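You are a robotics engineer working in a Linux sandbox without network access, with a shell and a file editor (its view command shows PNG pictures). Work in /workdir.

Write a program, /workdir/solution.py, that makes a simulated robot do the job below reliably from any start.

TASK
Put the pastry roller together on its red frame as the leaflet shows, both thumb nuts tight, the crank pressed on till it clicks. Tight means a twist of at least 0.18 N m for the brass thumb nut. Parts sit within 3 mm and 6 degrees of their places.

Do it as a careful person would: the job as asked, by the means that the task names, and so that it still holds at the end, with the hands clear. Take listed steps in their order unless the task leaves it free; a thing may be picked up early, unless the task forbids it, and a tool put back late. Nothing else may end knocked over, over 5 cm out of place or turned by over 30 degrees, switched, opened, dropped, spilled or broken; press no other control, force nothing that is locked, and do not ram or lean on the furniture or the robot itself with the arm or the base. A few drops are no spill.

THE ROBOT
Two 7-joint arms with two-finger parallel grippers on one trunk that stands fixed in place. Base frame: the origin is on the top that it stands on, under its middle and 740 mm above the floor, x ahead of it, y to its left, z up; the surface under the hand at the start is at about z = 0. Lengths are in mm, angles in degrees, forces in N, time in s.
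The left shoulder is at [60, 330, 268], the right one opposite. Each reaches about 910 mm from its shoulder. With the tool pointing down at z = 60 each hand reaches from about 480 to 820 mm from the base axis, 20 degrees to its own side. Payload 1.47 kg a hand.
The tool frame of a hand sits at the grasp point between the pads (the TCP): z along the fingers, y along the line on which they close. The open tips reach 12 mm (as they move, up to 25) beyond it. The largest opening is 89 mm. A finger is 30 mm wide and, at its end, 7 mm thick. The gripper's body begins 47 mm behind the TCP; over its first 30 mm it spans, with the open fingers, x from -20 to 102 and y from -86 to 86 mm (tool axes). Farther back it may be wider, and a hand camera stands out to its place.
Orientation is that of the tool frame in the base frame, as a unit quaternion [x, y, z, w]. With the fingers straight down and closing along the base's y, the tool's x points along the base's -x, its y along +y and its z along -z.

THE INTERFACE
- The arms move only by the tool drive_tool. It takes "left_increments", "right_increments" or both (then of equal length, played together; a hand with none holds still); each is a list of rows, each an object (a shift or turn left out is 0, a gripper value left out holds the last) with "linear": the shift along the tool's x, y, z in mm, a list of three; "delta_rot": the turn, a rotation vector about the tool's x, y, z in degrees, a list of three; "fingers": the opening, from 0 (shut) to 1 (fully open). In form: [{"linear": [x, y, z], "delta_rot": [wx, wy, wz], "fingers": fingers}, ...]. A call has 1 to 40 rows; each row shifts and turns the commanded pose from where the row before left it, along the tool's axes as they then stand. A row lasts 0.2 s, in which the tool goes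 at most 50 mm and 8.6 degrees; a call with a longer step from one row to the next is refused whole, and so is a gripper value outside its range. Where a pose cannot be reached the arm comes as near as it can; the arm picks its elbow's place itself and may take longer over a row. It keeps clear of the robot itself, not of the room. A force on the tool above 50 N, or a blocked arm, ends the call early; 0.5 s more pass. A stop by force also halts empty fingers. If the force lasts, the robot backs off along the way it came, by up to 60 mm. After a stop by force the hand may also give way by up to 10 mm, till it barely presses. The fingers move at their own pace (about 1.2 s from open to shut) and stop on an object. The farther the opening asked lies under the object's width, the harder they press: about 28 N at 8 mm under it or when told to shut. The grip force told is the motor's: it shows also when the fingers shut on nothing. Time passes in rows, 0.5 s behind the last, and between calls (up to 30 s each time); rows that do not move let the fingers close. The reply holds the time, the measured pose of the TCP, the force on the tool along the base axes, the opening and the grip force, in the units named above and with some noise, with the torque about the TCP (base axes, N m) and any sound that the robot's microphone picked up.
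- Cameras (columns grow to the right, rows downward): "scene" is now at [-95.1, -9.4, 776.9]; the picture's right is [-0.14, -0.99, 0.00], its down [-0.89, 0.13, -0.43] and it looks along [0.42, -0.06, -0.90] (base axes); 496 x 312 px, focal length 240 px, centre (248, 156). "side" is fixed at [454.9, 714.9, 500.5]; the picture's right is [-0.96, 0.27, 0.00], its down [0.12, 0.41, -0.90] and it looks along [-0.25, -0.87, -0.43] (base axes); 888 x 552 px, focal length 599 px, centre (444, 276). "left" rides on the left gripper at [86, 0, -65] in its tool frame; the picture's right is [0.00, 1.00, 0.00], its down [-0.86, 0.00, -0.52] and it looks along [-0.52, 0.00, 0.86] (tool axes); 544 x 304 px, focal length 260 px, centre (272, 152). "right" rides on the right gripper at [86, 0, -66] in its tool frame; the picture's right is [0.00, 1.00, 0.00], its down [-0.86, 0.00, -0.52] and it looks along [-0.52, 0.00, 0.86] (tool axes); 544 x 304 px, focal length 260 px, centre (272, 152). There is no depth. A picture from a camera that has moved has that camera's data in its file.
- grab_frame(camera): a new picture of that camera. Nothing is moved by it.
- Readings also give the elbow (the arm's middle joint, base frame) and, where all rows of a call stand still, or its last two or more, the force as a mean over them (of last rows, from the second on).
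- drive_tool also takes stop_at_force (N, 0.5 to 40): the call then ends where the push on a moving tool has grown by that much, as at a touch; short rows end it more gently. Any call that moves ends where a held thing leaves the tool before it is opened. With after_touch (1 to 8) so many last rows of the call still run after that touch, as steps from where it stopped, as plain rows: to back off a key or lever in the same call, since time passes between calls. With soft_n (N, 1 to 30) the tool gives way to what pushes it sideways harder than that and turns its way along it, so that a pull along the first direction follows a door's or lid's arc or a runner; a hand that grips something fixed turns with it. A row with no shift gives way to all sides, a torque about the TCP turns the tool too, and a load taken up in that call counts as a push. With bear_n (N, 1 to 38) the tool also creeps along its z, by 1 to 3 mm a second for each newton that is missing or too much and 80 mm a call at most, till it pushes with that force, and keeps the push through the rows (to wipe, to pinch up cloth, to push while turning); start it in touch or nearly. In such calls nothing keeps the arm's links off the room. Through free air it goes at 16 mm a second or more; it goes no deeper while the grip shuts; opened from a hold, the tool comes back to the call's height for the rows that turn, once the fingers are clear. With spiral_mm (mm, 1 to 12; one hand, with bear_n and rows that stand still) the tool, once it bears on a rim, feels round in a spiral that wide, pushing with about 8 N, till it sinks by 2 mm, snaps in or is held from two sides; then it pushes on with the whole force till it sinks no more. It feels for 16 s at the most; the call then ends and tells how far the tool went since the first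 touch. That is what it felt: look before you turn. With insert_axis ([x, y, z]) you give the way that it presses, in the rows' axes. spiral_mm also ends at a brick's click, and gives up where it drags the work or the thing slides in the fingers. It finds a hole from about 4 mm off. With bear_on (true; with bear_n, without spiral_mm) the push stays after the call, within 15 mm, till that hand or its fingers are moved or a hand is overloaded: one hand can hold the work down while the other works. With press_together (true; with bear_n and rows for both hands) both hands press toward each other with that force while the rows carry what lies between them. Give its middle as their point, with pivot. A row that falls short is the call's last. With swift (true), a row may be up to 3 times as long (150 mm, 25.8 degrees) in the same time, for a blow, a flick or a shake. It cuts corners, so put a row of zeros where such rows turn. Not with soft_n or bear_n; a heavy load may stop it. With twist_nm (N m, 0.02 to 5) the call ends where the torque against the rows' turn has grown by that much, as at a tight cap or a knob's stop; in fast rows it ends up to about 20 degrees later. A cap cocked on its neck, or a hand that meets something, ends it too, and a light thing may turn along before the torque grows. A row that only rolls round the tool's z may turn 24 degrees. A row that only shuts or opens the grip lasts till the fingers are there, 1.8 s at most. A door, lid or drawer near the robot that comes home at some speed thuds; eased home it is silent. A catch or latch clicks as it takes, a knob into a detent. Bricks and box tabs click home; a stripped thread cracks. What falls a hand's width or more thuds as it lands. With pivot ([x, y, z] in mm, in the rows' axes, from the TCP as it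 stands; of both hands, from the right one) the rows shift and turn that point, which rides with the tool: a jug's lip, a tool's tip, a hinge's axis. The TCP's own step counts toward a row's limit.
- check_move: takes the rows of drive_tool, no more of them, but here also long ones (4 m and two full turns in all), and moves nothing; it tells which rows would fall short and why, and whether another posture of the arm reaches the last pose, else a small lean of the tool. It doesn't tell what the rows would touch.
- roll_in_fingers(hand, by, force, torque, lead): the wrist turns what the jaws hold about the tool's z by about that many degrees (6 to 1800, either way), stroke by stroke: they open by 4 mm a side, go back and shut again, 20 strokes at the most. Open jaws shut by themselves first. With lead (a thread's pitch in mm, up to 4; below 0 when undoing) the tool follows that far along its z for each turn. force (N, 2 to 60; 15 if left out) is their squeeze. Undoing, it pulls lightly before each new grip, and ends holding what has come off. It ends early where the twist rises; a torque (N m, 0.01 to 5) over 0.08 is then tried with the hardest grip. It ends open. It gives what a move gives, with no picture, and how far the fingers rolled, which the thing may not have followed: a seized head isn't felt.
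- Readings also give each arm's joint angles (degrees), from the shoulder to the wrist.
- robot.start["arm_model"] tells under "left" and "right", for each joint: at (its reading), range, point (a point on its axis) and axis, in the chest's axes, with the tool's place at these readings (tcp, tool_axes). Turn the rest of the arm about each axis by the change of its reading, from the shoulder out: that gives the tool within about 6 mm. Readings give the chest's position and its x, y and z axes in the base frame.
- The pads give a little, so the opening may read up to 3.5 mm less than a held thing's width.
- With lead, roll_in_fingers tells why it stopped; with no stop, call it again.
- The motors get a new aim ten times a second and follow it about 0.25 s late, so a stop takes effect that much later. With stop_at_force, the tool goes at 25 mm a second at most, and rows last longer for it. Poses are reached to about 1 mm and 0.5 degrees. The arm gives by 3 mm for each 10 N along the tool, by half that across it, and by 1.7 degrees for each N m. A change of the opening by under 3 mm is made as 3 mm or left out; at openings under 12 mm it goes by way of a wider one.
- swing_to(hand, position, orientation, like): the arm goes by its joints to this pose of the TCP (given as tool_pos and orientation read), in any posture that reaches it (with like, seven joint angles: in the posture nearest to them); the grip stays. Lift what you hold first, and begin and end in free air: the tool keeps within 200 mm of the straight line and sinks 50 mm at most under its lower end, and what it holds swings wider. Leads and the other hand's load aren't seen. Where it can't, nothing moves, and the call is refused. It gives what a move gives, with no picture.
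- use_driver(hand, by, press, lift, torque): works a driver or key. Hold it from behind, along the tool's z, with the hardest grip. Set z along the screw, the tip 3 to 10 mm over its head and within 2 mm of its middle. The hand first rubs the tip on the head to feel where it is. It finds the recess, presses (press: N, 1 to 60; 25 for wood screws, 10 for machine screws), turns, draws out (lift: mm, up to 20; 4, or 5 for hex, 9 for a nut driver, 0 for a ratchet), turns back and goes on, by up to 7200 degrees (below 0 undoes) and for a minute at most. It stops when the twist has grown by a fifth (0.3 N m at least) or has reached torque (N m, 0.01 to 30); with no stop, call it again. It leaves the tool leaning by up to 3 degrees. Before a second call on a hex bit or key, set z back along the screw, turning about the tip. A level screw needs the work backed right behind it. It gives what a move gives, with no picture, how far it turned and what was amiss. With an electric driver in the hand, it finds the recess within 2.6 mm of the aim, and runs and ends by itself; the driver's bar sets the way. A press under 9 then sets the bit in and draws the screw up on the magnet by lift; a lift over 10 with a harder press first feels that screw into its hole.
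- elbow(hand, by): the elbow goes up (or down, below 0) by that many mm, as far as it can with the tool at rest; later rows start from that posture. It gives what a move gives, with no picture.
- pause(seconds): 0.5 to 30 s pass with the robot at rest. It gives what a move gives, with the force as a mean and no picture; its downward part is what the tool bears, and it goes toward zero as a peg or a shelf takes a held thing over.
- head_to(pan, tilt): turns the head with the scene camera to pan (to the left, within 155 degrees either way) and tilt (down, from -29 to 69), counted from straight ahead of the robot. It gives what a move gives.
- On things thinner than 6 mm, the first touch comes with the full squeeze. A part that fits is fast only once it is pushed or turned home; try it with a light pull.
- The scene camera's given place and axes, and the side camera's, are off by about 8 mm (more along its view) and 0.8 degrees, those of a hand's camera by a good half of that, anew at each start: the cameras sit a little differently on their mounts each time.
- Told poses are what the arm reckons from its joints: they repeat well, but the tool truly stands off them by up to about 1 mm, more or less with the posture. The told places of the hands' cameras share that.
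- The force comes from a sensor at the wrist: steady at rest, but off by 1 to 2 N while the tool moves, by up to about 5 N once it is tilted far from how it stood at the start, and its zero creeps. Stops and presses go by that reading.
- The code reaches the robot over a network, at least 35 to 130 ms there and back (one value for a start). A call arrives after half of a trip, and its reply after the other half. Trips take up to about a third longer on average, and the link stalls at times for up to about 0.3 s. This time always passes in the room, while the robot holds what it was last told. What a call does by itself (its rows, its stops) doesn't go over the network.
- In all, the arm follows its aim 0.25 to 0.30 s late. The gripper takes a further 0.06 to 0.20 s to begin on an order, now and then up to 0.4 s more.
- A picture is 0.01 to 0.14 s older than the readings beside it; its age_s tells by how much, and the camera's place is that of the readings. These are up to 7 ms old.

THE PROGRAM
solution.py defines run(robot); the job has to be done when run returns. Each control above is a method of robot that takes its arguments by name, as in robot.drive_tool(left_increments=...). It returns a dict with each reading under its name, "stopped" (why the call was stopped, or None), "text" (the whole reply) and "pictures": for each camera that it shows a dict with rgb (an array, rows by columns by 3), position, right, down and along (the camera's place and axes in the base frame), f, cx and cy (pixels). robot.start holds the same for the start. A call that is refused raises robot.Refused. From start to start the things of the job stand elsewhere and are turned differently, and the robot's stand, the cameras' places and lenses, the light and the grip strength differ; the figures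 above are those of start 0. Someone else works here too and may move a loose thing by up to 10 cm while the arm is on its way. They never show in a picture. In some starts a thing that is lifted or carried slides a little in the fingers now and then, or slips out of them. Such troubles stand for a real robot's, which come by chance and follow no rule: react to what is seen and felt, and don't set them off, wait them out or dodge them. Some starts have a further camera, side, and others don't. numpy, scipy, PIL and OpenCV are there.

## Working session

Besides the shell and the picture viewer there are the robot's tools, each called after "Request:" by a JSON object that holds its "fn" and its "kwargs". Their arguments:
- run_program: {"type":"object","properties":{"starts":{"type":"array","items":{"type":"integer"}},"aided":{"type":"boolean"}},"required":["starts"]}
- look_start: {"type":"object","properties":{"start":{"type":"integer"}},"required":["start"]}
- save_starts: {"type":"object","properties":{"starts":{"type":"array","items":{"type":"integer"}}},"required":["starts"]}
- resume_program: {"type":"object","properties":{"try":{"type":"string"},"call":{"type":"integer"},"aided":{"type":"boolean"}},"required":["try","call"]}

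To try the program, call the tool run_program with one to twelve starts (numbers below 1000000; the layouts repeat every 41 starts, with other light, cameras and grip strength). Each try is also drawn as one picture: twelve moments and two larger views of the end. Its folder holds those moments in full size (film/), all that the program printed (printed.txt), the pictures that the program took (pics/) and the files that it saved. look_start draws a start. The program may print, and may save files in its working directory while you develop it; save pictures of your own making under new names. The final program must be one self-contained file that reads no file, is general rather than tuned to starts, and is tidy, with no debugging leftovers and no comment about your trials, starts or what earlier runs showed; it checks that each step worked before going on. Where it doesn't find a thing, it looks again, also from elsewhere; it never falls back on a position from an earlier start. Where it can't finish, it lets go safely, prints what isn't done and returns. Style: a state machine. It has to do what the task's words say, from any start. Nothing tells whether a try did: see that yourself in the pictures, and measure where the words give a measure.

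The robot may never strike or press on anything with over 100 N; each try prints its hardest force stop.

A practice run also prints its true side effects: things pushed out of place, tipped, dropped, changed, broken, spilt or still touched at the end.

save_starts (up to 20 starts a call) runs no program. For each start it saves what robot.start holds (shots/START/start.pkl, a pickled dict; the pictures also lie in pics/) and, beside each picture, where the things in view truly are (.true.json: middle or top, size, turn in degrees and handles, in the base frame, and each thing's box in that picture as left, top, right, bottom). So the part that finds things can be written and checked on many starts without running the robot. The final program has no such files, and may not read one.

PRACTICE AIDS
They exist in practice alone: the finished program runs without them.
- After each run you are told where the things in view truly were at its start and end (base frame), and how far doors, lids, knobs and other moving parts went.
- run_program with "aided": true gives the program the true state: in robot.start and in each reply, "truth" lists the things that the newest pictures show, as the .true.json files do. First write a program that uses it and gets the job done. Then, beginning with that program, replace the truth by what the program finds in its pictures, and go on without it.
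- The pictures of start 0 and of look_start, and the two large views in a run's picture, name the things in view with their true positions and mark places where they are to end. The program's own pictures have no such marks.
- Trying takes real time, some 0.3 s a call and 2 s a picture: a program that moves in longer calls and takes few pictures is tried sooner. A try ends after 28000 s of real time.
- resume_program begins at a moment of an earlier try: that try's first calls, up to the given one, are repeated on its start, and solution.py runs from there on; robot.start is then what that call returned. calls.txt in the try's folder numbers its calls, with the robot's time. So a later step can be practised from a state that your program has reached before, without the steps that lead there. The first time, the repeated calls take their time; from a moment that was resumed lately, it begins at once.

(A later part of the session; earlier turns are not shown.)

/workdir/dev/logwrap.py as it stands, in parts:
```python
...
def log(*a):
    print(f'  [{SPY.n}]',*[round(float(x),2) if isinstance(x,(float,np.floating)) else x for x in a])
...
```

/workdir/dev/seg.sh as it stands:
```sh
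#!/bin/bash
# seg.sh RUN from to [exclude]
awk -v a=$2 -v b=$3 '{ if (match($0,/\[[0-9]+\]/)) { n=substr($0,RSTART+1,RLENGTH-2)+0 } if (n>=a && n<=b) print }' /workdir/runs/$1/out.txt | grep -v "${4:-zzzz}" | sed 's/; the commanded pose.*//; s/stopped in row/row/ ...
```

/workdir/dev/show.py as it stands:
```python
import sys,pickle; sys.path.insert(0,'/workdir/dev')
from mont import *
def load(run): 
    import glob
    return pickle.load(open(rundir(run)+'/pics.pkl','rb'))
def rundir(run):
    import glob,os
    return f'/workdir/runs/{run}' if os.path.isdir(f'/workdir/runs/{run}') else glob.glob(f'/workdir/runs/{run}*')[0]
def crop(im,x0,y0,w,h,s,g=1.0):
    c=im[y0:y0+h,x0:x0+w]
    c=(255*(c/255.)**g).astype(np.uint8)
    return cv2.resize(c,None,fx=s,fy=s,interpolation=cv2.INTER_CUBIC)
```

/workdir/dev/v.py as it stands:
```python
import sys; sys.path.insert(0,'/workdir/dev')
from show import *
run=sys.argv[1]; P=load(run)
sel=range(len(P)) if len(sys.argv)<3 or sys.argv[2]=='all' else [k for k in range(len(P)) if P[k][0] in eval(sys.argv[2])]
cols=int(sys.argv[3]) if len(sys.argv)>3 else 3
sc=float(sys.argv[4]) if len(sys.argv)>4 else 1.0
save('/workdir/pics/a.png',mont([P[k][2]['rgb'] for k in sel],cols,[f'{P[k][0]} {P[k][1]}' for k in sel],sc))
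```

```bash
cd /workdir; dev/seg.sh 029_start23 360 385; echo; dev/seg.sh 029_start16 176 200; echo; dev/seg.sh 029_start19 420 520 "travel"
```

```text
 [360] at grasp [0.21 0.22 0.4 ] [-0.8 -0.2 0.4]
[360] t=565 == grasp (upper right block)
 [363] gripped 14.0 [-0.3 -0.3 0.8] [ 0.15 0.05 -0.05 0. 0. 0.4 ] [0.56 0.46 0.4 ]
 [363] aside [0. 0. 0.]
 [366] load 14.0 [0.56 0.52 0.58] [-0.14 0.33 -0.59] [-0.89 1.04 -0.96]
 [366] SLID
[366] t=570 == offer (upper right block)
FORCED DROP lift upper right block
upper right block: it slipped out of the fingers
[372] t=577 == recover (upper right block)
[373] t=580 == choose (upper right block)
[373] t=580 == find (upper right block)
 [374] check: right hand would fall short: row 5, 6, 7, 8, 9, 10, 11, 12, 13, 14, 15, 16, 17, 18, 19 (row 5: the arm would meet the other arm; short b
 [375] travel right [ 300. -700. 330.] 225
 [376] TEXT row 8 (right hand): the force on the tool passed its limit at 50 N (the readings are from after the stop) (hand on the other arm)
upper right block: the right arm: row 8 (right hand): the force on the tool passed its limit at 50 N (the readings are from after the stop) (hand on t
[376] t=582 == recover (upper right block)
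[377] t=586 == choose (upper right block)
[377] t=586 == find (upper right block)
 [379] travel left [310. 600. 330.] 300
 [382] TEXT left hand out of reach, approached as far as the arm can: row 1
 [383] travel right [288.49 137.59 216. ] 258

 [178] load 35.5 [0.62 0.58 0.62] [0.08 0.35 0.63] [-0. 0. 0.]
[178] t=277 == offer (wooden roller)
FORCED DROP travel wooden roller
 [180] TEXT heard: thud
wooden roller: it slipped out of the fingers
[184] t=284 == recover (wooden roller)
[185] t=287 == choose (wooden roller)
[185] t=287 == find (wooden roller)
 [186] travel right [ 368.73 -166.16 216. ] 288
 [189] travel right [ 353.03 -150.46 216. ] 216
 [192] on frame 25.89 [-0.74 0.31 0.91 -0.13 -0. -0.07] [0.17 0.23 0.31 0.73 0. ]
 [192] sighting wooden roller [ 370.44 -272.99 17.55] [-0. 0. 1.] 0.73 0
[192] t=294 == choose (wooden roller)
[192] t=294 == make_room (wooden roller)
wooden roller: no hand can get at it
[192] t=294 == recover (wooden roller)
[193] t=308 == choose (wooden roller)
[193] t=308 == find (wooden roller)
 [194] travel right [ 386.14 -272.99 216. ] 276
 [198] travel right [ 370.44 -288.69 216. ] 216

 [422] sighting bearing block [ 188.95 -301.67 14.97] [ 0. -0. -1.] 0.82 1
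 [422] sighting bearing block [376.67 4.05 7.78] [-0. 1. -0.] 0.56 0
 [422] sighting bearing block [687.28 -70.31 14.99] [ 0. 0. -1.] 0.43 0
 [422] sighting bearing block [236.12 37.39 14.97] [ 0. -0. 1.] 0.0 0
 [422] sighting bearing block [306.99 36.88 14.98] [-0. -0. 1.] 0.0 0
 [422] sighting bearing block [169.95 -40.8 14.97] [-0. -0. 1.] 0.0 0
 [430] on frame -0.69 [-0.1 0.22 -0.69 0.14 0.07 0.08] [0.27 0.36 0.27 0.77 0.11]
 [430] sighting bearing block [ 340.05 -230.87 69.87] [ 0. 0. -1.] 0.9 0
 [430] sighting bearing block [339.61 -89.45 108.31] [-0.02 0.03 1. ] 0.85 0
 [430] sighting bearing block [339.17 -89.21 96.5 ] [-0.03 -0.02 1. ] 0.82 0
 [430] sighting bearing block [343.82 -92.57 87.73] [ 0.03 -0.03 1. ] 0.79 0
 [430] sighting bearing block [348.52 -93.56 62.76] [-0. 1. -0.] 0.5 0
 [430] sighting bearing block [388.36 -9.54 7.76] [-0. 1. -0.] 0.49 0
 [430] sighting bearing block [341.29 -85.26 122.48] [-0.01 -0.03 -1. ] 0.46 0
 [430] sighting bearing block [-21.9 26.65 15.02] [ 0. 0. -1.] 0.45 0
 [430] sighting bearing block [333.94 -83.12 132.61] [-0.11 -0.05 -0.99] 0.41 0
 [430] sighting bearing block [ 357.3 -101.86 136.1 ] [-0.03 0.07 -1. ] 0.34 0
 [430] sighting bearing block [246.36 -47.55 14.97] [0. 0. 1.] 0.17 0
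 [430] sighting bearing block [341.76 -88.38 78.26] [ 0.04 0.02 -1. ] 0.14 0
 [438] sighting bearing block [381.33 -17.82 14.99] [ 0. -0. -1.] 0.47 0
 [438] sighting bearing block [437.02 270.54 7.71] [-0. 1. 0.] 0.37 0
 [445] TEXT right hand out of reach, approached as far as the arm can: row 1
 [446] sighting bearing block [-44.56 -8.24 15.01] [ 0. -0. -1.] 0.45 0
 [446] sighting bearing block [ 5.16 23.42 7.78] [-0. 1. 0.] 0.44 0
 [446] sighting bearing block [-19.71 60.39 7.73] [ 0. 1. -0.] 0.36 0
 [454] sighting bearing block [405.93 -22.71 7.78] [0. 1. 0.] 0.65 0
 [454] sighting bearing block [-26.43 18.57 14.93] [ 0. -0. 1.] 0.41 0
 [454] sighting bearing block [-18.18 -8.32 7.74] [ 0. 1. -0.] 0.28 0
 [454] sighting bearing block [ 20.46 -17.63 15. ] [ 0. -0. 1.] 0.27 0
 [454] sighting bearing block [ 34.33 -48.83 14.99] [ 0. -0. -1.] 0.2 0
[454] t=712 == choose (upper right block)
 [454] try upper right block False left 18.56 [405.93 -22.71 7.75] [-0.5 -0.65 -0.57] 73.5
 [458] TEXT right hand out of reach, approached as far as the arm can: row 1
[461] t=735 == approach (upper right block)
 [462] confirm bearing block [402.31 -23.85 7.76] [-3.64 -1.18 0.01 -0. 0. -6.5 ] [0.12 0.18 0.2 1. 0.3 0.97]
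[463] t=736 == choose (upper right block)
[463] t=736 == find (upper right block)
 [472] sighting bearing block [379.03 -13.66 15.02] [ 0. -0. -1.] 0.4 0
 [472] sighting bearing block [253.33 -65.13 15. ] [ 0. -0. -1.] 0.01 0
 [482] sighting bearing block [385.13 -37.5 14.99] [0. 0. 1.] 0.58 0
 [489] sighting bearing block [ 181.25 -307.45 14.98] [-0. -0. -1.] 0.83 1
 [489] sighting bearing block [ 552.46 -247.07 15.02] [-0. -0. 1.] 0.51 0
 [489] sighting bearing block [376.67 2.91 7.78] [-0. 1. -0.] 0.48 0
 [489] sighting bearing block [687.59 -68.18 14.99] [ 0. 0. -1.] 0.39 0
 [489] sighting bearing block [281.93 -56.31 15. ] [ 0. -0. -1.] 0.01 0
 [489] sighting bearing block [304.99 39.38 14.97] [-0. -0. 1.] 0.0 0
[489] t=773 == choose (upper right block)
[489] t=773 == make_room (upper right block)
upper right block: no hand can get at it
[489] t=773 == recover (upper right block)
[490] t=779 == choose (upper right block)
[490] t=779 == find (upper right block)
 [497] sighting bearing block [898.27 -53.79 15. ] [0. 0. 1.] 0.49 0
 [497] sighting bearing block [377.52 -1.39 7.76] [ 0. 1. -0.] 0.44 0
 [497] sighting bearing block [ 385.09 -639.95 15.01] [-0. 0. 1.] 0.37 0
 [504] sighting bearing block [376.44 3.21 7.78] [-0. 1. -0.] 0.48 0
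 [504] sighting bearing block [ 553.24 -247.02 15. ] [-0. -0. 1.] 0.48 0
 [504] sighting bearing block [685.45 -69.61 15. ] [-0. 0. -1.] 0.44 0
 [504] sighting bearing block [205.68 -59.05 14.98] [-0. 0. -1.] 0.0 0
 [504] sighting bearing block [235.09 38.61 14.96] [ 0. -0. 1.] 0.0 0
 [504] sighting bearing block [306.2 36.54 14.97] [-0. 0. 1.] 0.0 0
 [504] sighting bearing block [332.33 -15.23 15. ] [ 0. -0. -1.] 0.0 0
 [504] sighting bearing block [162.01 -41.51 14.97] [ 0. -0. 1.] 0.0 0
 [509] TEXT left hand out of reach, approached as far as the arm can: row 1
 [515] sighting bearing block [ 588.36 -236.07 15.01] [0. 0. 1.] 0.6 0
 [515] sighting bearing block [ 188.99 -664.63 15.01] [ 0. -0. 1.] 0.4 0
 [515] sighting bearing block [ 722.75 -512.33 7.74] [-0. 1. 0.] 0.34 0
 [515] sighting bearing block [ 383.98 -636.08 15.1 ] [ 0. -0. 1.] 0.21 0
[515] t=813 == choose (upper right block)
[515] t=813 == make_room (upper right block)
upper right block: no hand can get at it
[515] t=813 == recover (upper right block)
[516] t=818 == choose (upper right block)
[516] t=818 == find (upper right block)
```

```bash
cd /workdir; python3 - <<'E'
import pickle,numpy as np
L=pickle.load(open('runs/029_start23/log.pkl','rb'))
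for n,name,kw,rd,t in L:
    if 350<=n<=380:
        if name=='check_move': print(n,name,rd['text'][:330].replace('\n',' '))
        elif name!='grab_frame': print(n,name,'L',rd['left_tool_pos'],rd['left_elbow'],'R',rd['right_tool_pos'],rd['right_joint angles'],rd['stopped'])
print(L[0][3]['left_joint angles'])
for n,name,kw,rd,t in L:
    if n==373: print(rd['left_joint angles'], rd['right_orientation'])
E
dev/seg.sh 029_start23 345 364; cat runs/029_start23/printed.txt | tail -20
```

```text
350 check_move right hand would fall short: row 3, 4, 5 (row 3: the arm would meet the other arm; short by 63.0 mm and 8.0 degrees; another posture of the arm reaches the last pose)
351 check_move right hand would fall short: row 2, 3, 4, 5 (row 2: the arm would meet the other arm; short by 38.0 mm and 5.0 degrees; another posture of the arm reaches the last pose)
352 check_move every row is in reach
353 drive_tool L [379.2, 359.8, 238.2] [-33.0, 276.9, 546.0] R [236.8, 150.2, 47.9] [71.9, 34.7, 21.1, 117.5, -81.3, 74.0, 149.0] None
354 drive_tool L [298.1, 150.6, 147.9] [-57.0, 321.0, 542.0] R [236.7, 150.2, 47.9] [71.9, 34.7, 21.1, 117.5, -81.3, 74.0, 149.0] None
355 elbow L [298.3, 150.6, 148.0] [-43.9, 339.8, 546.9] R [236.8, 150.1, 47.9] [71.9, 34.7, 21.1, 117.5, -81.3, 74.0, 149.0] None
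357 drive_tool L [300.5, 151.0, 82.4] [6.2, 322.9, 561.1] R [236.9, 150.1, 47.9] [71.9, 34.7, 21.1, 117.5, -81.3, 74.0, 149.0] None
359 drive_tool L [301.6, 151.3, 50.9] [42.0, 312.1, 565.1] R [236.7, 150.2, 47.9] [71.9, 34.7, 21.1, 117.4, -81.3, 74.0, 149.0] None
360 drive_tool L [300.5, 151.1, 42.6] [51.0, 308.9, 565.2] R [236.8, 150.2, 47.9] [71.9, 34.7, 21.1, 117.5, -81.3, 74.0, 149.0] None
361 drive_tool L [300.5, 151.1, 42.7] [51.0, 308.9, 565.2] R [236.8, 150.2, 47.9] [71.9, 34.7, 21.1, 117.5, -81.3, 74.0, 149.0] None
362 drive_tool L [300.5, 151.1, 42.7] [51.0, 308.9, 565.2] R [236.8, 150.2, 47.9] [71.9, 34.7, 21.1, 117.5, -81.3, 74.0, 149.0] None
364 drive_tool L [301.1, 151.4, 49.8] [42.9, 311.0, 565.0] R [236.8, 150.2, 47.9] [71.9, 34.7, 21.1, 117.5, -81.3, 74.0, 149.0] None
365 drive_tool L [300.7, 151.5, 94.6] [-5.1, 327.9, 558.0] R [236.7, 150.2, 47.9] [71.9, 34.7, 21.1, 117.4, -81.3, 74.0, 149.0] None
367 drive_tool L [299.8, 151.3, 123.4] [-51.0, 406.1, 534.1] R [236.8, 150.2, 48.0] [71.9, 34.7, 21.1, 117.5, -81.4, 74.0, 149.0] None
368 drive_tool L [301.0, 151.1, 123.5] [-49.0, 405.0, 534.1] R [236.8, 150.1, 47.9] [71.9, 34.7, 21.1, 117.5, -81.3, 74.0, 149.0] None
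369 drive_tool L [301.0, 151.1, 123.4] [-49.0, 405.0, 534.1] R [236.8, 150.2, 47.9] [71.9, 34.7, 21.1, 117.5, -81.3, 74.0, 149.0] None
370 drive_tool L [300.9, 151.1, 123.4] [-49.0, 405.0, 534.1] R [236.8, 150.2, 47.9] [71.9, 34.7, 21.1, 117.5, -81.3, 74.0, 149.0] None
371 drive_tool L [301.0, 151.1, 123.4] [-49.0, 405.0, 534.1] R [236.8, 150.2, 47.9] [71.9, 34.7, 21.1, 117.5, -81.3, 74.0, 149.0] None
373 drive_tool L [294.0, 181.1, 175.4] [-124.0, 402.9, 490.1] R [236.8, 150.2, 47.9] [71.9, 34.7, 21.1, 117.5, -81.3, 74.0, 149.0] None
374 check_move right hand would fall short: row 5, 6, 7, 8, 9, 10, 11, 12, 13, 14, 15, 16, 17, 18, 19 (row 5: the arm would meet the other arm; short by 48.0 mm and 8.0 degrees; another posture of the arm reaches the last pose)
375 check_move every row is in reach
376 drive_tool L [304.0, 180.6, 183.9] [-110.9, 398.0, 502.0] R [260.4, 133.9, 226.9] [65.8, 11.1, 24.7, 118.3, -65.7, 77.1, 121.7] stopped in row 8 (right hand): the force on the tool passed its limit at 50 N (the readings are from after the stop) (hand on the other arm); the commanded pose is now the measured one
377 drive_tool L [304.1, 180.3, 184.1] [-113.0, 399.1, 500.0] R [208.5, 138.6, 257.9] [69.8, 9.9, 28.1, 114.7, -61.4, 84.5, 121.0] None
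378 drive_tool L [304.9, 180.7, 308.5] [-133.0, 397.9, 484.0] R [208.8, 138.5, 257.6] [69.8, 10.0, 28.1, 114.7, -61.3, 84.5, 120.9] None
379 check_move every row is in reach
380 drive_tool L [378.7, 380.2, 322.2] [-78.9, 336.1, 531.2] R [208.8, 138.4, 257.7] [69.8, 9.9, 28.1, 114.7, -61.3, 84.4, 120.9] None
[36.1, 13.0, 7.1, 83.3, -1.6, 83.8, -136.8]
[20.1, -51.8, -5.7, 172.5, 30.7, 48.4, -92.6] [0.866, 0.0, 0.501, -0.001]
[347] t=551 == choose (upper right block)
 [347] try upper right block True right 1.2 [300. 150. 15.] [-0. -0. -1.] 32
 [348] check: right hand would fall short: row 6, 7, 8, 9, 10, 11, 12, 13, 14, 15, 16, 17, 18, 19, 20, 21 (row 6: the arm would meet the other arm; sh
 [349] check: right hand would fall short: row 4, 5, 6, 7, 8, 9, 10, 11, 12, 13, 14, 15, 16, 17, 18, 19 (row 4: the arm would meet the other arm; shor
 [349] travel right [300. 150. 148.] None
 [349] try upper right block True left 0.42 [300. 150. 15.] [ 0. 0. -1.] 32
 [350] check: right hand would fall short: row 3, 4, 5 (row 3: the arm would meet the other arm; short by 63.0 mm and 8.0 degrees; another posture of 
 [351] check: right hand would fall short: row 2, 3, 4, 5 (row 2: the arm would meet the other arm; short by 38.0 mm and 5.0 degrees; another posture 
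 [351] travel right [ 300. -700. 330.] None
 [352] travel left [300. 150. 148.] 330
 [355] TEXT left hand out of reach, approached as far as the arm can: row 1
[355] t=559 == approach (upper right block)
 [356] confirm bearing block [300.53 151.38 14.67] [ 0.52 1.32 -0.17 0. -0. 0.06] [0.86 0.9 0.71 1. 0.94 1. ]
 [358] confirm bearing block [300.87 151.46 14.34] [ 0.2 -0.01 -0.41 0. -0. -0.04] [0.77 0.84 0.66 1. 0.96 1. ]
 [360] at grasp [0.21 0.22 0.4 ] [-0.8 -0.2 0.4]
[360] t=565 == grasp (upper right block)
 [363] gripped 14.0 [-0.3 -0.3 0.8] [ 0.15 0.05 -0.05 0. 0. 0.4 ] [0.56 0.46 0.4 ]
 [363] aside [0. 0. 0.]
[766] t=1487 == withdraw (crank)
  [767] travel right [ 300. -700.  330.] 207
clock 1492.9 real 2116 cpu 93
```

```bash
cd /workdir; cat > dev/moves.py <<'E'
import sys,pickle,numpy as np
# how the true things moved during a run
P=pickle.load(open(f'/workdir/runs/{sys.argv[1]}/pics.pkl','rb')); last={}
lo,hi=(int(sys.argv[2]),int(sys.argv[3])) if len(sys.argv)>3 else (0,9999)
for n,h,p,rd in P:
    for t in rd.get('truth') or []:
        pos=np.array(t.get('middle',t.get('top'))); k=t['name']
        if lo<=n<=hi and (k not in last or np.abs(pos-last[k]).max()>3): print(n,k,pos.round(),{a:t[a] for a in t if a in('turn','size','turn_deg','tilt')})
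        last[k]=pos
E
python3 - <<'E'
import pickle
P=pickle.load(open('/workdir/runs/029_start19/pics.pkl','rb'))
print(P[0][3]['truth'][:3])
E
```

```text
[{'name': 'bearing block', 'centre': [253.0, 94.0, 15.0], 'size': [15.0, 55.0, 30.0], 'yaw': -162.0, 'tilt': 0, 'foot_top_z': [0.0, 30.0]}, {'name': 'bearing block', 'centre': [381.0, -6.0, 15.0], 'size': [15.0, 55.0, 30.0], 'yaw': 107.0, 'tilt': 0, 'foot_top_z': [0.0, 30.0]}, {'name': 'roller spacer', 'centre': [229.0, -13.0, 5.0], 'size': [15.0, 55.0, 9.0], 'yaw': 83.0, 'tilt': 0, 'foot_top_z': [0.0, 9.0]}]
```

```bash
cd /workdir; cat > dev/moves.py <<'E'
import sys,pickle,numpy as np
# how the true things moved during a run
P=pickle.load(open(f'/workdir/runs/{sys.argv[1]}/pics.pkl','rb')); last={}
lo,hi=(int(sys.argv[2]),int(sys.argv[3])) if len(sys.argv)>3 else (0,9999)
for n,h,p,rd in P:
    for t in rd.get('truth') or []:
        if 'centre' not in t: continue
        pos=np.array(t['centre']); k=t['name']; old=last.setdefault(k,[])
        if not any(np.abs(pos-o).max()<=3 for o in old):
            old.append(pos)
            if lo<=n<=hi and pos[2]<int(sys.argv[4] if len(sys.argv)>4 else 999): print(n,k,pos.round(),t.get('yaw'),t.get('tilt'))
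E
python3 dev/moves.py 029_start19 0 520 50; echo; python3 dev/moves.py 029_start20 0 420 50
```

```text
4 bearing block [253.  94.  15.] -162.0 0
4 bearing block [381.  -6.  15.] 107.0 0
4 roller spacer [229. -13.   5.] 83.0 0
4 bearing block [ 454. -141.   15.] -41.0 0
4 bearing block [117. 188.  15.] -94.0 0
4 roller spacer [ 354. -272.    5.] 97.0 0
4 wooden drive roller [ 392. -322.   18.] -91.0 90
4 white top roller [ 358. -393.   18.] -77.0 90
4 roller bridge [414. 100.  12.] -174.0 0
4 feed chute [ 196. -284.    9.] -96.0 0
4 brass thumb nut [ 474. -204.    9.] -77.0 0
4 brass thumb nut [403. 189.   9.] 116.0 0
4 roller crank [ 313. -500.   10.] -8.0 90
4 yellow stamp shell [360. 270.  17.] -90.0 0
4 orange stamp shell [280. 270.  17.] -82.0 0
4 stamp spring [390. 368.  11.] -90.0 0
12 pink tiffin tier [ 325. -660.   15.] 0.0 0
14 green tiffin tier [ 145. -660.   15.] 0.0 0
35 stamp spring [390. 512.  11.] -90.0 0
35 stamp spring [390. 440.  11.] -90.0 0
49 green stamp shell [440. 270.  17.] -100.0 0
65 bearing block [390. -12.  27.] 120.0 90
186 wooden drive roller [ 388. -324.   18.] -88.0 90
273 green stamp plunger [280. 610.  34.] -78.0 0
285 roller spacer [160. -90.   5.] -150.0 0
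285 yellow tiffin tier [ 145. -800.   15.] 0.0 0
340 bearing block [161.  88.  15.] -60.0 0
510 blue tiffin lid [ 325. -788.   14.] 0.0 0

4 bearing block [ 179. -124.   15.] 2.0 0
4 bearing block [117. -96.  15.] 86.0 0
4 roller spacer [413.  18.   5.] 66.0 0
4 bearing block [293. 201.  15.] -70.0 0
4 bearing block [384. -73.  15.] 56.0 0
4 roller spacer [103. 156.   5.] -85.0 0
4 wooden drive roller [ 318. -202.   18.] -88.0 90
4 white top roller [ 279. -282.   18.] -90.0 90
4 roller bridge [407. 233.  12.] -94.0 0
4 feed chute [ 232. -376.    9.] 82.0 0
4 brass thumb nut [310. 134.   9.] 142.0 0
4 brass thumb nut [323. 272.   9.] 110.0 0
4 roller crank [ 365. -368.   10.] 18.0 90
4 yellow stamp shell [310. 370.  17.] -90.0 0
4 green stamp shell [390. 370.  17.] -100.0 0
4 orange stamp shell [230. 370.  17.] -82.0 0
10 pink tiffin tier [ 275. -560.   15.] 0.0 0
12 blue tiffin lid [ 275. -688.   14.] 0.0 0
35 stamp spring [340. 612.  11.] -90.0 0
35 stamp spring [340. 540.  11.] -90.0 0
35 green stamp button [400. 612.  10.] -90.0 0
65 roller spacer [415.  22.   5.] 63.0 0
65 bearing block [415.  -1.  12.] -109.0 70
85 yellow tiffin tier [  95. -700.   15.] 0.0 0
140 bearing block [186. -30.   7.] 24.0 90
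181 bearing block [139. -70.  15.] 120.0 0
181 bearing block [187. -26.   7.] -34.0 90
281 bearing block [416.  -2.   7.] -113.0 90
351 bearing block [420.  -2.   7.] -113.0 90
358 bearing block [407.   2.   8.] 81.0 90
374 roller spacer [ 419. -191.    5.] -60.0 0
374 bearing block [ 407. -169.    7.] 121.0 90
```

```bash
cd /workdir; dev/seg.sh 029_start20 59 70 "travel"; dev/seg.sh 029_start20 262 470 "travel\|sighting.* 0\.[0-3][0-9]* [01]$" | head -120
```

```text
 [59] load 14.1 [0.84 0.78 0.84] [-0.13 0.43 -1.02] [ 0. -0. -0.]
[59] t=104 == offer (lower left block)
 [61] TEXT heard: thud
lower left block: it slipped out of the fingers
[65] t=110 == recover (lower left block)
[66] t=113 == choose (lower left block)
[66] t=113 == find (lower left block)
 [266] sighting spacer [103.76 156.8 4.48] [0. 0. 1.] 0.93 1
 [266] sighting spacer [415.62 22.72 4.51] [-0. 0. 1.] 0.87 0
[266] t=415 == choose (left spacer)
 [266] try left spacer True right 0.0 [415.62 22.72 4.5 ] [-0. -0. -1.] 32
[269] t=423 == approach (left spacer)
 [270] confirm spacer [415.68 22.62 4.41] [ 0.04 -0.09 -0.05 0. -0. -0.11] [0.86 0.84 0.87 1. 0.8 0.88]
 [272] confirm spacer [415.73 22.35 4.29] [ 0.02 -0.16 -0.12 -0. 0. 0.04] [0.81 0.83 0.83 1. 0.81 0.87]
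 [273] TEXT row 7 (right hand): touch
left spacer: the fingers met something on the way down
[273] t=426 == recover (left spacer)
[274] t=429 == choose (left spacer)
 [274] try left spacer True left 1.97 [415.68 22.47 4.5 ] [-0. -0. -1.] 32
[280] t=449 == approach (left spacer)
 [281] confirm spacer [415.2 20.95 4.6 ] [-0.46 -1.52 0.05 -0. -0. 0.83] [0.93 0.94 0.88 1. 0.86 0.89]
 [283] confirm spacer [414.64 21.09 4.66] [-0.31 0.07 0.08 -0. -0. -0.09] [0.9 0.92 0.82 1. 0.88 0.88]
 [284] TEXT row 8 (left hand): touch
left spacer: the fingers met something on the way down
[284] t=453 == recover (left spacer)
[285] t=456 == choose (left spacer)
 [285] try left spacer True left 3.02 [414.91 21.02 4.5 ] [ 0. -0. -1.] 32
[289] t=464 == approach (left spacer)
 [290] confirm spacer [417.39 23.6 4.53] [ 2.48 2.58 0.02 0. 0. -0.02] [0.93 0.94 0.92 1. 0.88 0.9 ]
 [292] confirm spacer [418.33 23.81 4.55] [ 0.57 0.22 -0.05 0. 0. -0. ] [0.94 0.83 0.74 1. 0.88 0.89]
 [293] TEXT row 9 (left hand): touch
left spacer: the fingers met something on the way down
[293] t=468 == recover (left spacer)
[294] t=471 == choose (left spacer)
 [294] try left spacer True right 4.15 [417.96 23.82 4.5 ] [ 0. -0. -1.] 32
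[299] t=482 == approach (left spacer)
 [300] confirm spacer [416.93 23.55 4.45] [-1.02 -0.28 -0.03 -0. 0. -0.1 ] [0.95 0.95 0.94 1. 0.88 0.9 ]
 [302] confirm spacer [417.25 23.49 4.26] [ 0.19 -0.03 -0.18 0. 0. 0.04] [0.93 0.95 0.87 1. 0.88 0.89]
 [303] TEXT row 9 (right hand): touch
left spacer: the fingers met something on the way down
[303] t=486 == recover (left spacer)
[304] t=489 == choose (left spacer)
 [304] try left spacer True right 11.17 [103.34 157.56 4.5 ] [-0. -0. -1.] 32
 [305] check: right hand would fall short: row 10, 11, 12 (row 10: the arm would meet the other arm; short by 28.0 mm and 2.0 degrees; another posture
 [306] check: right hand would fall short: row 10, 11, 12 (row 10: the arm would meet the other arm; short by 45.0 mm and 4.0 degrees; another posture
 [306] try left spacer True right 11.17 [103.34 157.56 4.5 ] [-0. -0. -1.] 32
 [307] check: right hand would fall short: row 24, 25, 26 (row 24: the arm would meet the other arm; short by 7.0 mm and 4.0 degrees; another posture 
 [308] check: right hand would fall short: row 18, 19, 20, 21, 24, 25, 26 (row 18: the arm would meet the other arm; short by 4.0 mm and 3.0 degrees; 
 [308] try left spacer False right 11.83 [417.13 23.52 4.5 ] [-0.23 0.11 -0.97] 32.0
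 [312] TEXT right hand out of reach, approached as far as the arm can: row 1
 [314] TEXT right hand out of reach, approached as far as the arm can: row 1
[314] t=502 == approach (left spacer)
 [315] confirm spacer [416.82 23.38 4.59] [-0.3 -0.14 0.04 -0. -0. 0.21] [0.95 0.97 0.89 1. 0.82 0.89]
 [317] confirm spacer [416.87 23.49 4.57] [ 0.05 0.07 0.05 -0. -0. -0.21] [0.95 0.97 0.9 1. 0.87 0.88]
 [318] TEXT row 9 (right hand): touch
left spacer: the fingers met something on the way down
[318] t=506 == recover (left spacer)
[319] t=509 == choose (left spacer)
 [319] try left spacer True right 11.17 [103.34 157.56 4.5 ] [-0. -0. -1.] 32
 [320] check: right hand would fall short: row 24, 25, 26, 27, 28 (row 24: the arm would meet the other arm; short by 5.0 mm and 2.0 degrees; another 
 [321] check: right hand would fall short: row 24, 25, 26, 27, 28 (row 24: the arm would meet the other arm; short by 7.0 mm and 3.0 degrees; another 
 [321] try left spacer True right 11.17 [103.34 157.56 4.5 ] [-0. -0. -1.] 32
 [322] check: right hand would fall short: row 10, 11, 12 (row 10: the arm would meet the other arm; short by 5.0 mm and 0.0 degrees; another posture 
 [323] check: right hand would fall short: row 10, 11, 12 (row 10: the arm would meet the other arm; short by 6.0 mm and 1.0 degrees; another posture 
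 [323] try left spacer False right 11.86 [416.88 23.45 4.5 ] [ 0.23 -0.11 -0.97] 32.0
[325] t=512 == approach (left spacer)
 [326] confirm spacer [416.61 23.74 4.4 ] [-0.3 0.31 -0.05 0. -0. 0.03] [0.94 0.95 0.9 1. 0.88 0.89]
 [328] confirm spacer [416.91 23.59 4.24] [ 0.16 -0.09 -0.15 0. -0. 0.02] [0.89 0.95 0.83 1. 0.94 0.89]
 [329] TEXT row 9 (right hand): touch
left spacer: the fingers met something on the way down
[329] t=516 == recover (left spacer)
[330] t=520 == choose (left spacer)
 [330] try left spacer True right 11.17 [103.34 157.56 4.5 ] [-0. -0. -1.] 32
 [331] check: right hand would fall short: row 20, 21, 22, 23 (row 20: the arm would meet the other arm; short by 13.0 mm and 6.0 degrees; another pos
 [332] check: right hand would fall short: row 19, 20, 21, 22, 23 (row 19: the arm would meet the other arm; short by 4.0 mm and 2.0 degrees; another 
 [332] try left spacer True right 11.17 [103.34 157.56 4.5 ] [-0. -0. -1.] 32
 [333] check: right hand would fall short: row 9, 10, 11 (row 9: the arm would meet the other arm; short by 7.0 mm and 1.0 degrees; another posture of
 [334] check: right hand would fall short: row 9, 10, 11 (row 9: the arm would meet the other arm; short by 7.0 mm and 1.0 degrees; another posture of
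 [334] try left spacer False right 11.86 [416.74 23.67 4.5 ] [ 0.23 -0.11 -0.97] 32.0
[338] t=529 == approach (left spacer)
 [339] confirm spacer [417.22 24.21 4.48] [ 0.49 0.53 -0.01 -0. 0. 1.29] [0.96 0.96 0.93 1. 0.82 0.91]
 [341] confirm spacer [417.34 24.03 4.53] [ 0.05 -0.12 -0.02 -0. 0. -0. ] [0.93 0.97 0.92 1. 0.86 0.9 ]
 [342] TEXT row 9 (right hand): touch
left spacer: the fingers met something on the way down
[342] t=533 == recover (left spacer)
[343] t=536 == choose (left spacer)
 [343] try left spacer True right 11.17 [103.34 157.56 4.5 ] [-0. -0. -1.] 32
 [344] check: right hand would fall short: row 9, 10, 11 (row 9: the arm would meet the other arm; short by 28.0 mm and 3.0 degrees; another posture o
 [345] check: right hand would fall short: row 9, 10, 11 (row 9: the arm would meet the other arm; short by 43.0 mm and 5.0 degrees; another posture o
 [345] try left spacer True right 11.17 [103.34 157.56 4.5 ] [-0. -0. -1.] 32
 [346] check: right hand would fall short: row 26, 27, 28 (row 26: the arm would meet the other arm; short by 5.0 mm and 3.0 degrees; another posture 
 [347] check: right hand would fall short: row 26, 27, 28 (row 26: the arm would meet the other arm; short by 5.0 mm and 3.0 degrees; another posture 
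 [347] try left spacer False right 12.64 [417.28 24.09 4.5 ] [-0.11 -0.24 -0.97] 73.5
[350] t=542 == approach (left spacer)
 [351] confirm spacer [417.39 24.48 4.4 ] [ 0.13 0.42 -0.05 -0. 0. 1.36] [0.93 0.95 0.82 1. 0.9 0.89]
 [353] confirm spacer [417.23 24.57 4.37] [-0.12 0.03 -0.12 -0. 0. 0. ] [0.85 0.94 0.75 1. 0.96 0.88]
 [355] at grasp [ 0.45 1.32 -2.43] [ 0.9 -0.1 2.9]
[355] t=548 == grasp (left spacer)
 [358] gripped 55.1 [ 0. -0.4 -0.6] [ 0.4 0.69 -0.08 -0. 0. 0.24] [0.93 0.51 0.77]
 [358] aside [0. 0. 0.]
 [361] load 55.1 [0.85 0.77 0.85] [-0.3 0.23 -0.61] [-0. 0. 0.]
[361] t=554 == set_down (left spacer)
 [365] load 55.1 [0.84 0.74 0.84] [-0.12 0.04 -0.46] [-0. -0. 0.]
 [367] TEXT row 8 (right hand): touch
 [367] set down [-0.2 -0.66 0.22] [ 0.2 -0.2 -0.4]
[370] t=567 == choose (left spacer)
 [370] try left spacer True right 2.48 [ 420. -190. 4.5] [ 0. 0. -1.] 32
[373] t=572 == approach (left spacer)
 [374] confirm spacer [ 419.74 -190.61 4.48] [-0.27 -0.62 -0.01 0. -0. 0.29] [0.9 0.94 0.77 1. 0.88 0.88]
 [376] confirm spacer [ 419.79 -190.6 4.42] [ 0.03 0.01 -0.05 0. -0. -0.1 ] [0.9 0.94 0.8 1. 0.93 0.88]
 [377] TEXT row 8 (right hand): touch
left spacer: the fingers met something on the way down
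[377] t=576 == recover (left spacer)
[378] t=580 == choose (left spacer)
 [378] try left spacer True left 1.85 [ 419.76 -190.61 4.5 ] [ 0. 0. -1.] 32
 [386] TEXT left hand out of reach, approached as far as the arm can: row 1
[386] t=596 == approach (left spacer)
 [387] confirm spacer [ 419.17 -192.98 4.51] [-0.58 -2.37 0. 0. -0. 0. ] [0.93 0.94 0.9 1. 0.85 0.88]
 [389] confirm spacer [ 418.75 -193.62 4.45] [-0.21 -0.38 -0.1 0. -0. 0. ] [0.92 0.92 0.75 1. 0.92 0.88]
 [391] TEXT row 4 (left hand): touch
left spacer: the fingers met something on the way down
[391] t=603 == recover (left spacer)
 [393] TEXT left hand out of reach, approached as far as the arm can: row 1
[393] t=607 == choose (left spacer)
 [393] try left spacer True right 2.93 [ 418.96 -193.36 4.5 ] [ 0. 0. -1.] 32
[398] t=617 == approach (left spacer)
 [399] confirm spacer [ 419.59 -190.65 4.45] [ 0.64 2.71 -0.03 -0. 0. 0.01] [0.93 0.92 0.91 1. 0.87 0.89]
```

```bash
cd /workdir; python3 dev/v.py 029_start20 "[65,68,269,271,281,351,358,374]" 3 1.0; python3 - <<'E'
import pickle
P=pickle.load(open('/workdir/runs/029_start20/pics.pkl','rb'))
print([p[0] for p in P if 60<p[0]<72 or 262<p[0]<380])
E
```

```text
[65, 70, 266, 270, 272, 281, 283, 290, 292, 300, 302, 315, 317, 326, 328, 339, 341, 351, 353, 358, 361, 365, 374, 376]
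```

```bash
cd /workdir; python3 dev/v.py 029_start20 "[70,266,270,272,281,358,361,374,376]" 3 1.0; dev/seg.sh 029_start20 66 80 "travel"
```

```text
[66] t=113 == choose (lower left block)
[66] t=113 == find (lower left block)
 [74] on frame 63.8 [-0.1 -0.27 -1.2 0.35 0.55 0.23] [0.11 0.11 0.35 0.96 0.02]
 [74] sighting bearing block [118.02 -95.45 14.92] [0. 0. 1.] 0.92 1
 [74] sighting bearing block [ 179.24 -122.83 14.96] [-0. 0. 1.] 0.92 1
 [74] sighting bearing block [293.25 202.58 14.89] [ 0. -0. 1.] 0.9 1
 [74] sighting bearing block [218.62 -91.94 71.92] [-0.1 0.1 0.99] 0.52 0
 [74] sighting bearing block [415.56 -0.14 7.8 ] [ 0. 1. -0.] 0.51 1
 [74] sighting bearing block [219.54 -91.27 73.47] [-0.1 0.11 0.99] 0.48 1
 [74] sighting bearing block [187.48 -73.33 66.36] [0.06 0.15 0.99] 0.45 0
 [74] sighting bearing block [188.49 -72.73 69.97] [-0. -0. -1.] 0.45 0
 [74] sighting bearing block [ 216.14 -137.52 60.9 ] [-0.08 -0.06 -0.99] 0.15 0
 [74] sighting bearing block [ 220.1 -136.45 69.95] [ 0. 0. -1.] 0.12 0
 [74] sighting bearing block [ 183.37 -191.68 14.95] [ 0. 0. -1.] 0.0 0
[74] t=123 == choose (lower left block)
 [74] try lower left block False left 12.33 [218.62 -91.94 71.92] [ 0.26 0.09 -0.96] 73.5
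[80] t=150 == approach (lower left block)
```

View /workdir/pics/a.png

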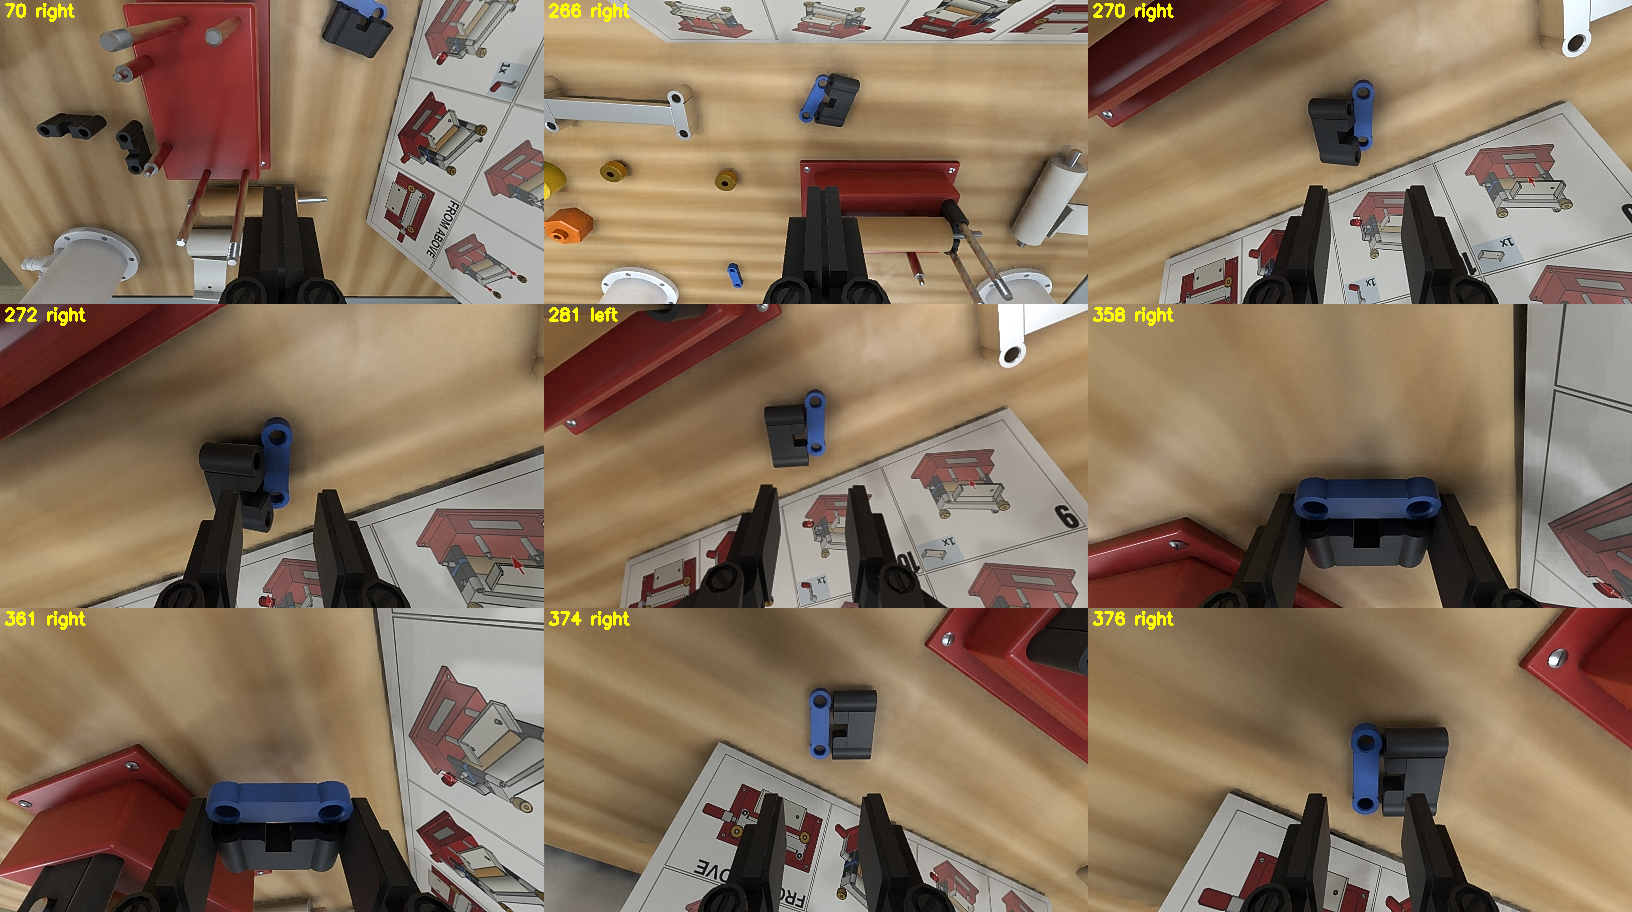

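```bash
cd /workdir; dev/seg.sh 029_start17 120 200 "travel\|sighting.* 0\.[0-4][0-9]* [01]$" | head -70; python3 dev/moves.py 029_start17 120 330 | grep -v "stamp\|tiffin"; echo; dev/seg.sh 029_start21 440 504 "travel\|sighting.* 0\.[0-4][0-9]* [01]$" | head -60;  python3 dev/moves.py 029_start21 50 504 | grep -v "stamp\|tiffin"
```

```text
 [120] load 35.1 [0.6 0.5 0.6] [-0.15 0.91 -1.18] [ 0. 0. -0.]
[120] t=189 == offer (wooden roller)
FORCED DROP offer wooden roller
 [124] TEXT right hand out of reach, approached as far as the arm can: row 1
wooden roller: it slipped out of the fingers
[129] t=201 == recover (wooden roller)
 [131] TEXT right hand out of reach, approached as far as the arm can: row 1
[131] t=205 == choose (wooden roller)
[131] t=205 == find (wooden roller)
 [139] on frame 1.23 [ 3.58 1.38 1.18 0.34 -0. 1.5 ] [0.52 0.55 0.59 0.75 0.35]
[139] t=214 == inspect (wooden roller)
 [140] on frame 23.45 [ 0.42 0.25 -1.54 -0.09 0. 0.85] [0.45 0.49 0.25 0.69 0.5 ]
 [148] on frame 5.64 [ 2.31 0.22 1.15 -3.09 -0.01 -0.2 ] [0.29 0.34 0.52 0.85 0.14]
wooden roller: it is not in its place
[148] t=225 == recover (wooden roller)
[149] t=228 == choose (wooden roller)
[149] t=228 == find (wooden roller)
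 [157] on frame 2.66 [ 4.32 0.91 2.87 -1.26 -0. 2.44] [0.57 0.61 0.58 0.78 0.38]
[157] t=237 == inspect (wooden roller)
 [158] on frame -1.52 [ 1.24 0.39 -1.44 -0.52 -0. -0.48] [0.4 0.38 0.51 0.64 0.5 ]
 [166] on frame 8.27 [ 1.93 0.45 -1.4 -2. -0. -0.29] [0.31 0.36 0.41 0.87 0.2 ]
wooden roller: it is not in its place
[166] t=248 == recover (wooden roller)
[167] t=251 == choose (wooden roller)
[167] t=251 == find (wooden roller)
 [175] on frame 1.45 [3.36 1.49 1.29 0.96 0. 1.14] [0.51 0.54 0.53 0.75 0.38]
 [175] sighting wooden roller [346.75 -68.57 86.24] [ 0. -0.06 1. ] 0.89 0
 [175] sighting wooden roller [346.75 -68.57 86.25] [ 0. -0.06 1. ] 0.89 1
[175] t=260 == choose (wooden roller)
 [175] try wooden roller True right 0.26 [346.75 -68.57 86.24] [-0.19 -0.08 -0.98] 54
[177] t=266 == approach (wooden roller)
 [178] confirm wooden roller [346.69 -68.82 85.74] [-0.03 -0.21 -0.48 0.09 0. -0.07] [0.84 0.86 0.77 0.83 0.49 0.77]
 [180] confirm wooden roller [346.63 -69.09 85.48] [-0.07 -0.28 -0.29 -0.28 -0.02 -0.02] [0.3 0.88 0.84 0.8 0.15 0.87]
[181] t=268 == choose (wooden roller)
[181] t=268 == find (wooden roller)
 [188] on frame 2.52 [ 4.67 0.79 2.65 -0.78 -0.01 2.38] [0.64 0.67 0.61 0.8 0.4 ]
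[188] t=275 == inspect (wooden roller)
 [189] on frame 0.75 [ 3.45 -0.94 0.62 0.78 -0. 1.39] [0.58 0.65 0.33 0.88 0.44]
[189] t=275 == choose (left spacer)
 [189] try left spacer True right 0.04 [443.88 -80.91 4.5 ] [ 0. -0. -1.] 32
[191] t=280 == approach (left spacer)
 [192] confirm spacer [444.03 -80.87 4.45] [ 0.16 0.04 -0.02 0. -0. -0.4 ] [0.96 0.97 0.92 1. 0.87 1. ]
 [194] confirm spacer [443.73 -81.1 4.35] [-0.14 -0.09 -0.05 0. -0. 0.04] [0.94 0.97 0.91 1. 0.89 1. ]
 [196] at grasp [ 0.71 -0.63 0.1 ] [-0.1 0. 0. ]
[196] t=286 == grasp (left spacer)
 [199] gripped 14.0 [-0.2 -0.2 0.3] [-0.64 -0.75 -0.01 -0. 0. 0.22] [0.83 0.56 0.31]
 [199] aside [0. 0. 0.]
120 wooden drive roller [ 389. -219.   70.] -90.0 90
129 wooden drive roller [346. -69.  86.] -177.0 86
202 roller spacer [444. -81.  56.] -41.0 0
208 roller spacer [ 441. -100.    5.] 118.0 180
230 roller spacer [441. -99.  57.] 119.0 180
233 roller spacer [340.  10. 211.] 90.0 180
235 roller spacer [340.  10. 180.] 90.0 180
244 roller spacer [340.  10.  90.] 91.0 178
257 roller spacer [437.   0.  56.] 13.0 0
265 roller spacer [ 301. -129.   60.] 178.0 180
291 roller spacer [ 301. -122.   60.] 179.0 180
294 roller spacer [ 303. -129.  111.] 179.0 179
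299 roller spacer [161.  11.  70.] 30.0 176
315 roller spacer [161.  11.   5.] 30.0 180
318 roller spacer [160.  11.  56.] 30.0 180
321 roller spacer [ 341. -130.  210.] 90.0 180
323 roller spacer [ 340. -130.  180.] 90.0 180
330 roller spacer [ 340. -131.  196.] 90.0 180

 [441] load 14.0 [0.86 0.81 0.86] [ 0.44 -0.27 0.62] [ 0. -0. -0.]
 [443] set down [-0.94 0.19 -0.37] [ 0.8 -0.1 1.8]
[446] t=755 == choose (right spacer)
 [446] try right spacer True left 1.54 [320. 270. 4.5] [-0. 0. -1.] 32
[448] t=757 == approach (right spacer)
 [449] confirm spacer [321.15 270.69 4.41] [ 1.18 0.69 -0.05 -0. -0. 0.32] [0.93 0.95 0.88 1. 0.87 1. ]
 [451] confirm spacer [320.9 270.57 4.59] [-0.19 -0.08 0.06 -0. 0. -0.01] [0.91 0.96 0.82 1. 0.9 1. ]
 [453] at grasp [-1.18 -0.3 -1. ] [-0.4 -0.9 0.6]
[453] t=763 == grasp (right spacer)
 [456] gripped 14.0 [-0.3 -1. 0.8] [ 0.76 -0.18 0.02 -0. 0. 0.12] [0.89 0.57 0.35]
 [456] aside [0. 0. 0.]
 [459] load 14.0 [0.85 0.79 0.85] [-0.07 0.33 -0.51] [ 0. -0. 0.]
[459] t=768 == offer (right spacer)
 [462] load 14.0 [0.85 0.8 0.85] [-0.06 0.23 -0.68] [ 0. 0. -0.]
 [464] load 14.0 [0.89 0.83 0.89] [-0.05 0.39 -0.84] [ 0. -0. -0.]
 [464] target [ 0.18 0.21 0.04 0. -0. 0.15] [0.81 0.62]
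 [465] aim [ 0.65 0.41 -1.02] [0.11 0.23 0.33]
 [466] aim [ 0.25 -0.39 -1.12] [0.11 0.23 0.33]
[466] t=778 == lower (right spacer)
 [467] sink 54.47 [ 0.05 -0.09] [-0.5 -1. 0.5] [ 0.13 -0.05 0.01] True
 [468] sink 18.27 [-0.05 0.21] [-1.2 -2.7 0.3] [ 0.15 -0.03 -0.03] True
 [469] sink 11.67 [-0.05 0.11] [-0.7 -1.8 0.3] [ 0.16 -0.05 0.01] True
[471] t=788 == withdraw_from_part (right spacer)
[473] t=791 == inspect (right spacer)
 [474] on frame 12.35 [ 0.64 -0.32 -2.65 0.27 0.03 -0.03] [0.71 0.78 0.7 0.95 0.34]
 [479] TEXT left hand out of reach, approached as far as the arm can: row 1
 [484] on frame 9.08 [ 0.31 0.04 4.08 1.04 0.07 -0.04] [0.77 0.77 0.74 0.92 0.7 ]
[484] t=806 == regrip (right spacer)
right spacer: it has stuck on its way
[484] t=806 == recover (right spacer)
[485] t=809 == choose (right spacer)
[485] t=809 == find (right spacer)
 [493] on frame 7.95 [ 0.16 0.28 7.95 0.3 0.14 -0.03] [0.79 0.84 0.61 0.93 0.71]
[493] t=818 == inspect (right spacer)
 [494] on frame 8.53 [ 0.05 0.14 3.53 0.13 0.09 -0.29] [0.73 0.77 0.54 0.92 0.8 ]
 [502] on frame 9.55 [ 0.31 0.06 4.55 0.91 0.21 -0.04] [0.81 0.83 0.72 0.92 0.72]
[502] t=829 == regrip (right spacer)
right spacer: it has stuck on its way
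[502] t=829 == recover (right spacer)
[503] t=832 == choose (right spacer)
[503] t=832 == find (right spacer)
55 bearing block [439. -61.  67.] 99.0 0
62 bearing block [323.  -4.  70.] 90.0 0
82 bearing block [191. -15.  67.] 3.0 0
86 bearing block [339.   9. 222.] -90.0 0
88 bearing block [339.   9. 190.] -90.0 0
95 bearing block [340.   9. 208.] -89.0 0
99 bearing block [340. 149.  80.] -90.0 0
107 bearing block [340. 151.  15.] -89.0 0
117 bearing block [340. 151.  67.] -90.0 0
203 bearing block [340.  10.  70.] -90.0 0
217 bearing block [216. 151.  67.] -160.0 0
223 bearing block [268. 166.   7.] 97.0 90
248 bearing block [ 169. -109.   67.] -35.0 0
252 bearing block [ 339. -130.  222.] 90.0 0
254 bearing block [ 339. -131.  191.] 90.0 0
264 bearing block [ 340. -130.   70.] 90.0 0
281 wooden drive roller [ 364. -203.   70.] -84.0 90
287 wooden drive roller [ 359. -196.   18.] -90.0 90
309 wooden drive roller [ 359. -195.   70.] -90.0 90
313 wooden drive roller [339. -69. 150.] -179.0 90
315 wooden drive roller [340. -69. 120.] -179.0 90
323 wooden drive roller [338. -65. 139.] -154.0 100
328 wooden drive roller [160. -91.  82.] 86.0 88
336 wooden drive roller [160. -90.  18.] 90.0 90
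346 wooden drive roller [160. -91.  69.] 90.0 90
364 bearing block [293.  -3.  70.] 86.0 0
364 wooden drive roller [340. -71.  80.] -178.0 90
381 roller spacer [321. 289.  56.] 65.0 0
389 roller spacer [304.  93.   5.] 97.0 0
411 roller spacer [304.  93.  56.] 98.0 0
414 roller spacer [340.  10. 212.] 91.0 0
416 roller spacer [340.  10. 180.] 91.0 0
425 roller spacer [339.  10.  90.] 90.0 0
438 roller spacer [188. 291.  56.] 31.0 0
441 roller spacer [321. 271.  71.] 90.0 0
449 roller spacer [321. 271.   5.] 90.0 0
459 roller spacer [321. 271.  57.] 90.0 0
462 roller spacer [ 341. -130.  210.] 90.0 0
464 roller spacer [ 341. -130.  179.] 90.0 0
474 roller spacer [ 340. -130.  101.] 90.0 6
```

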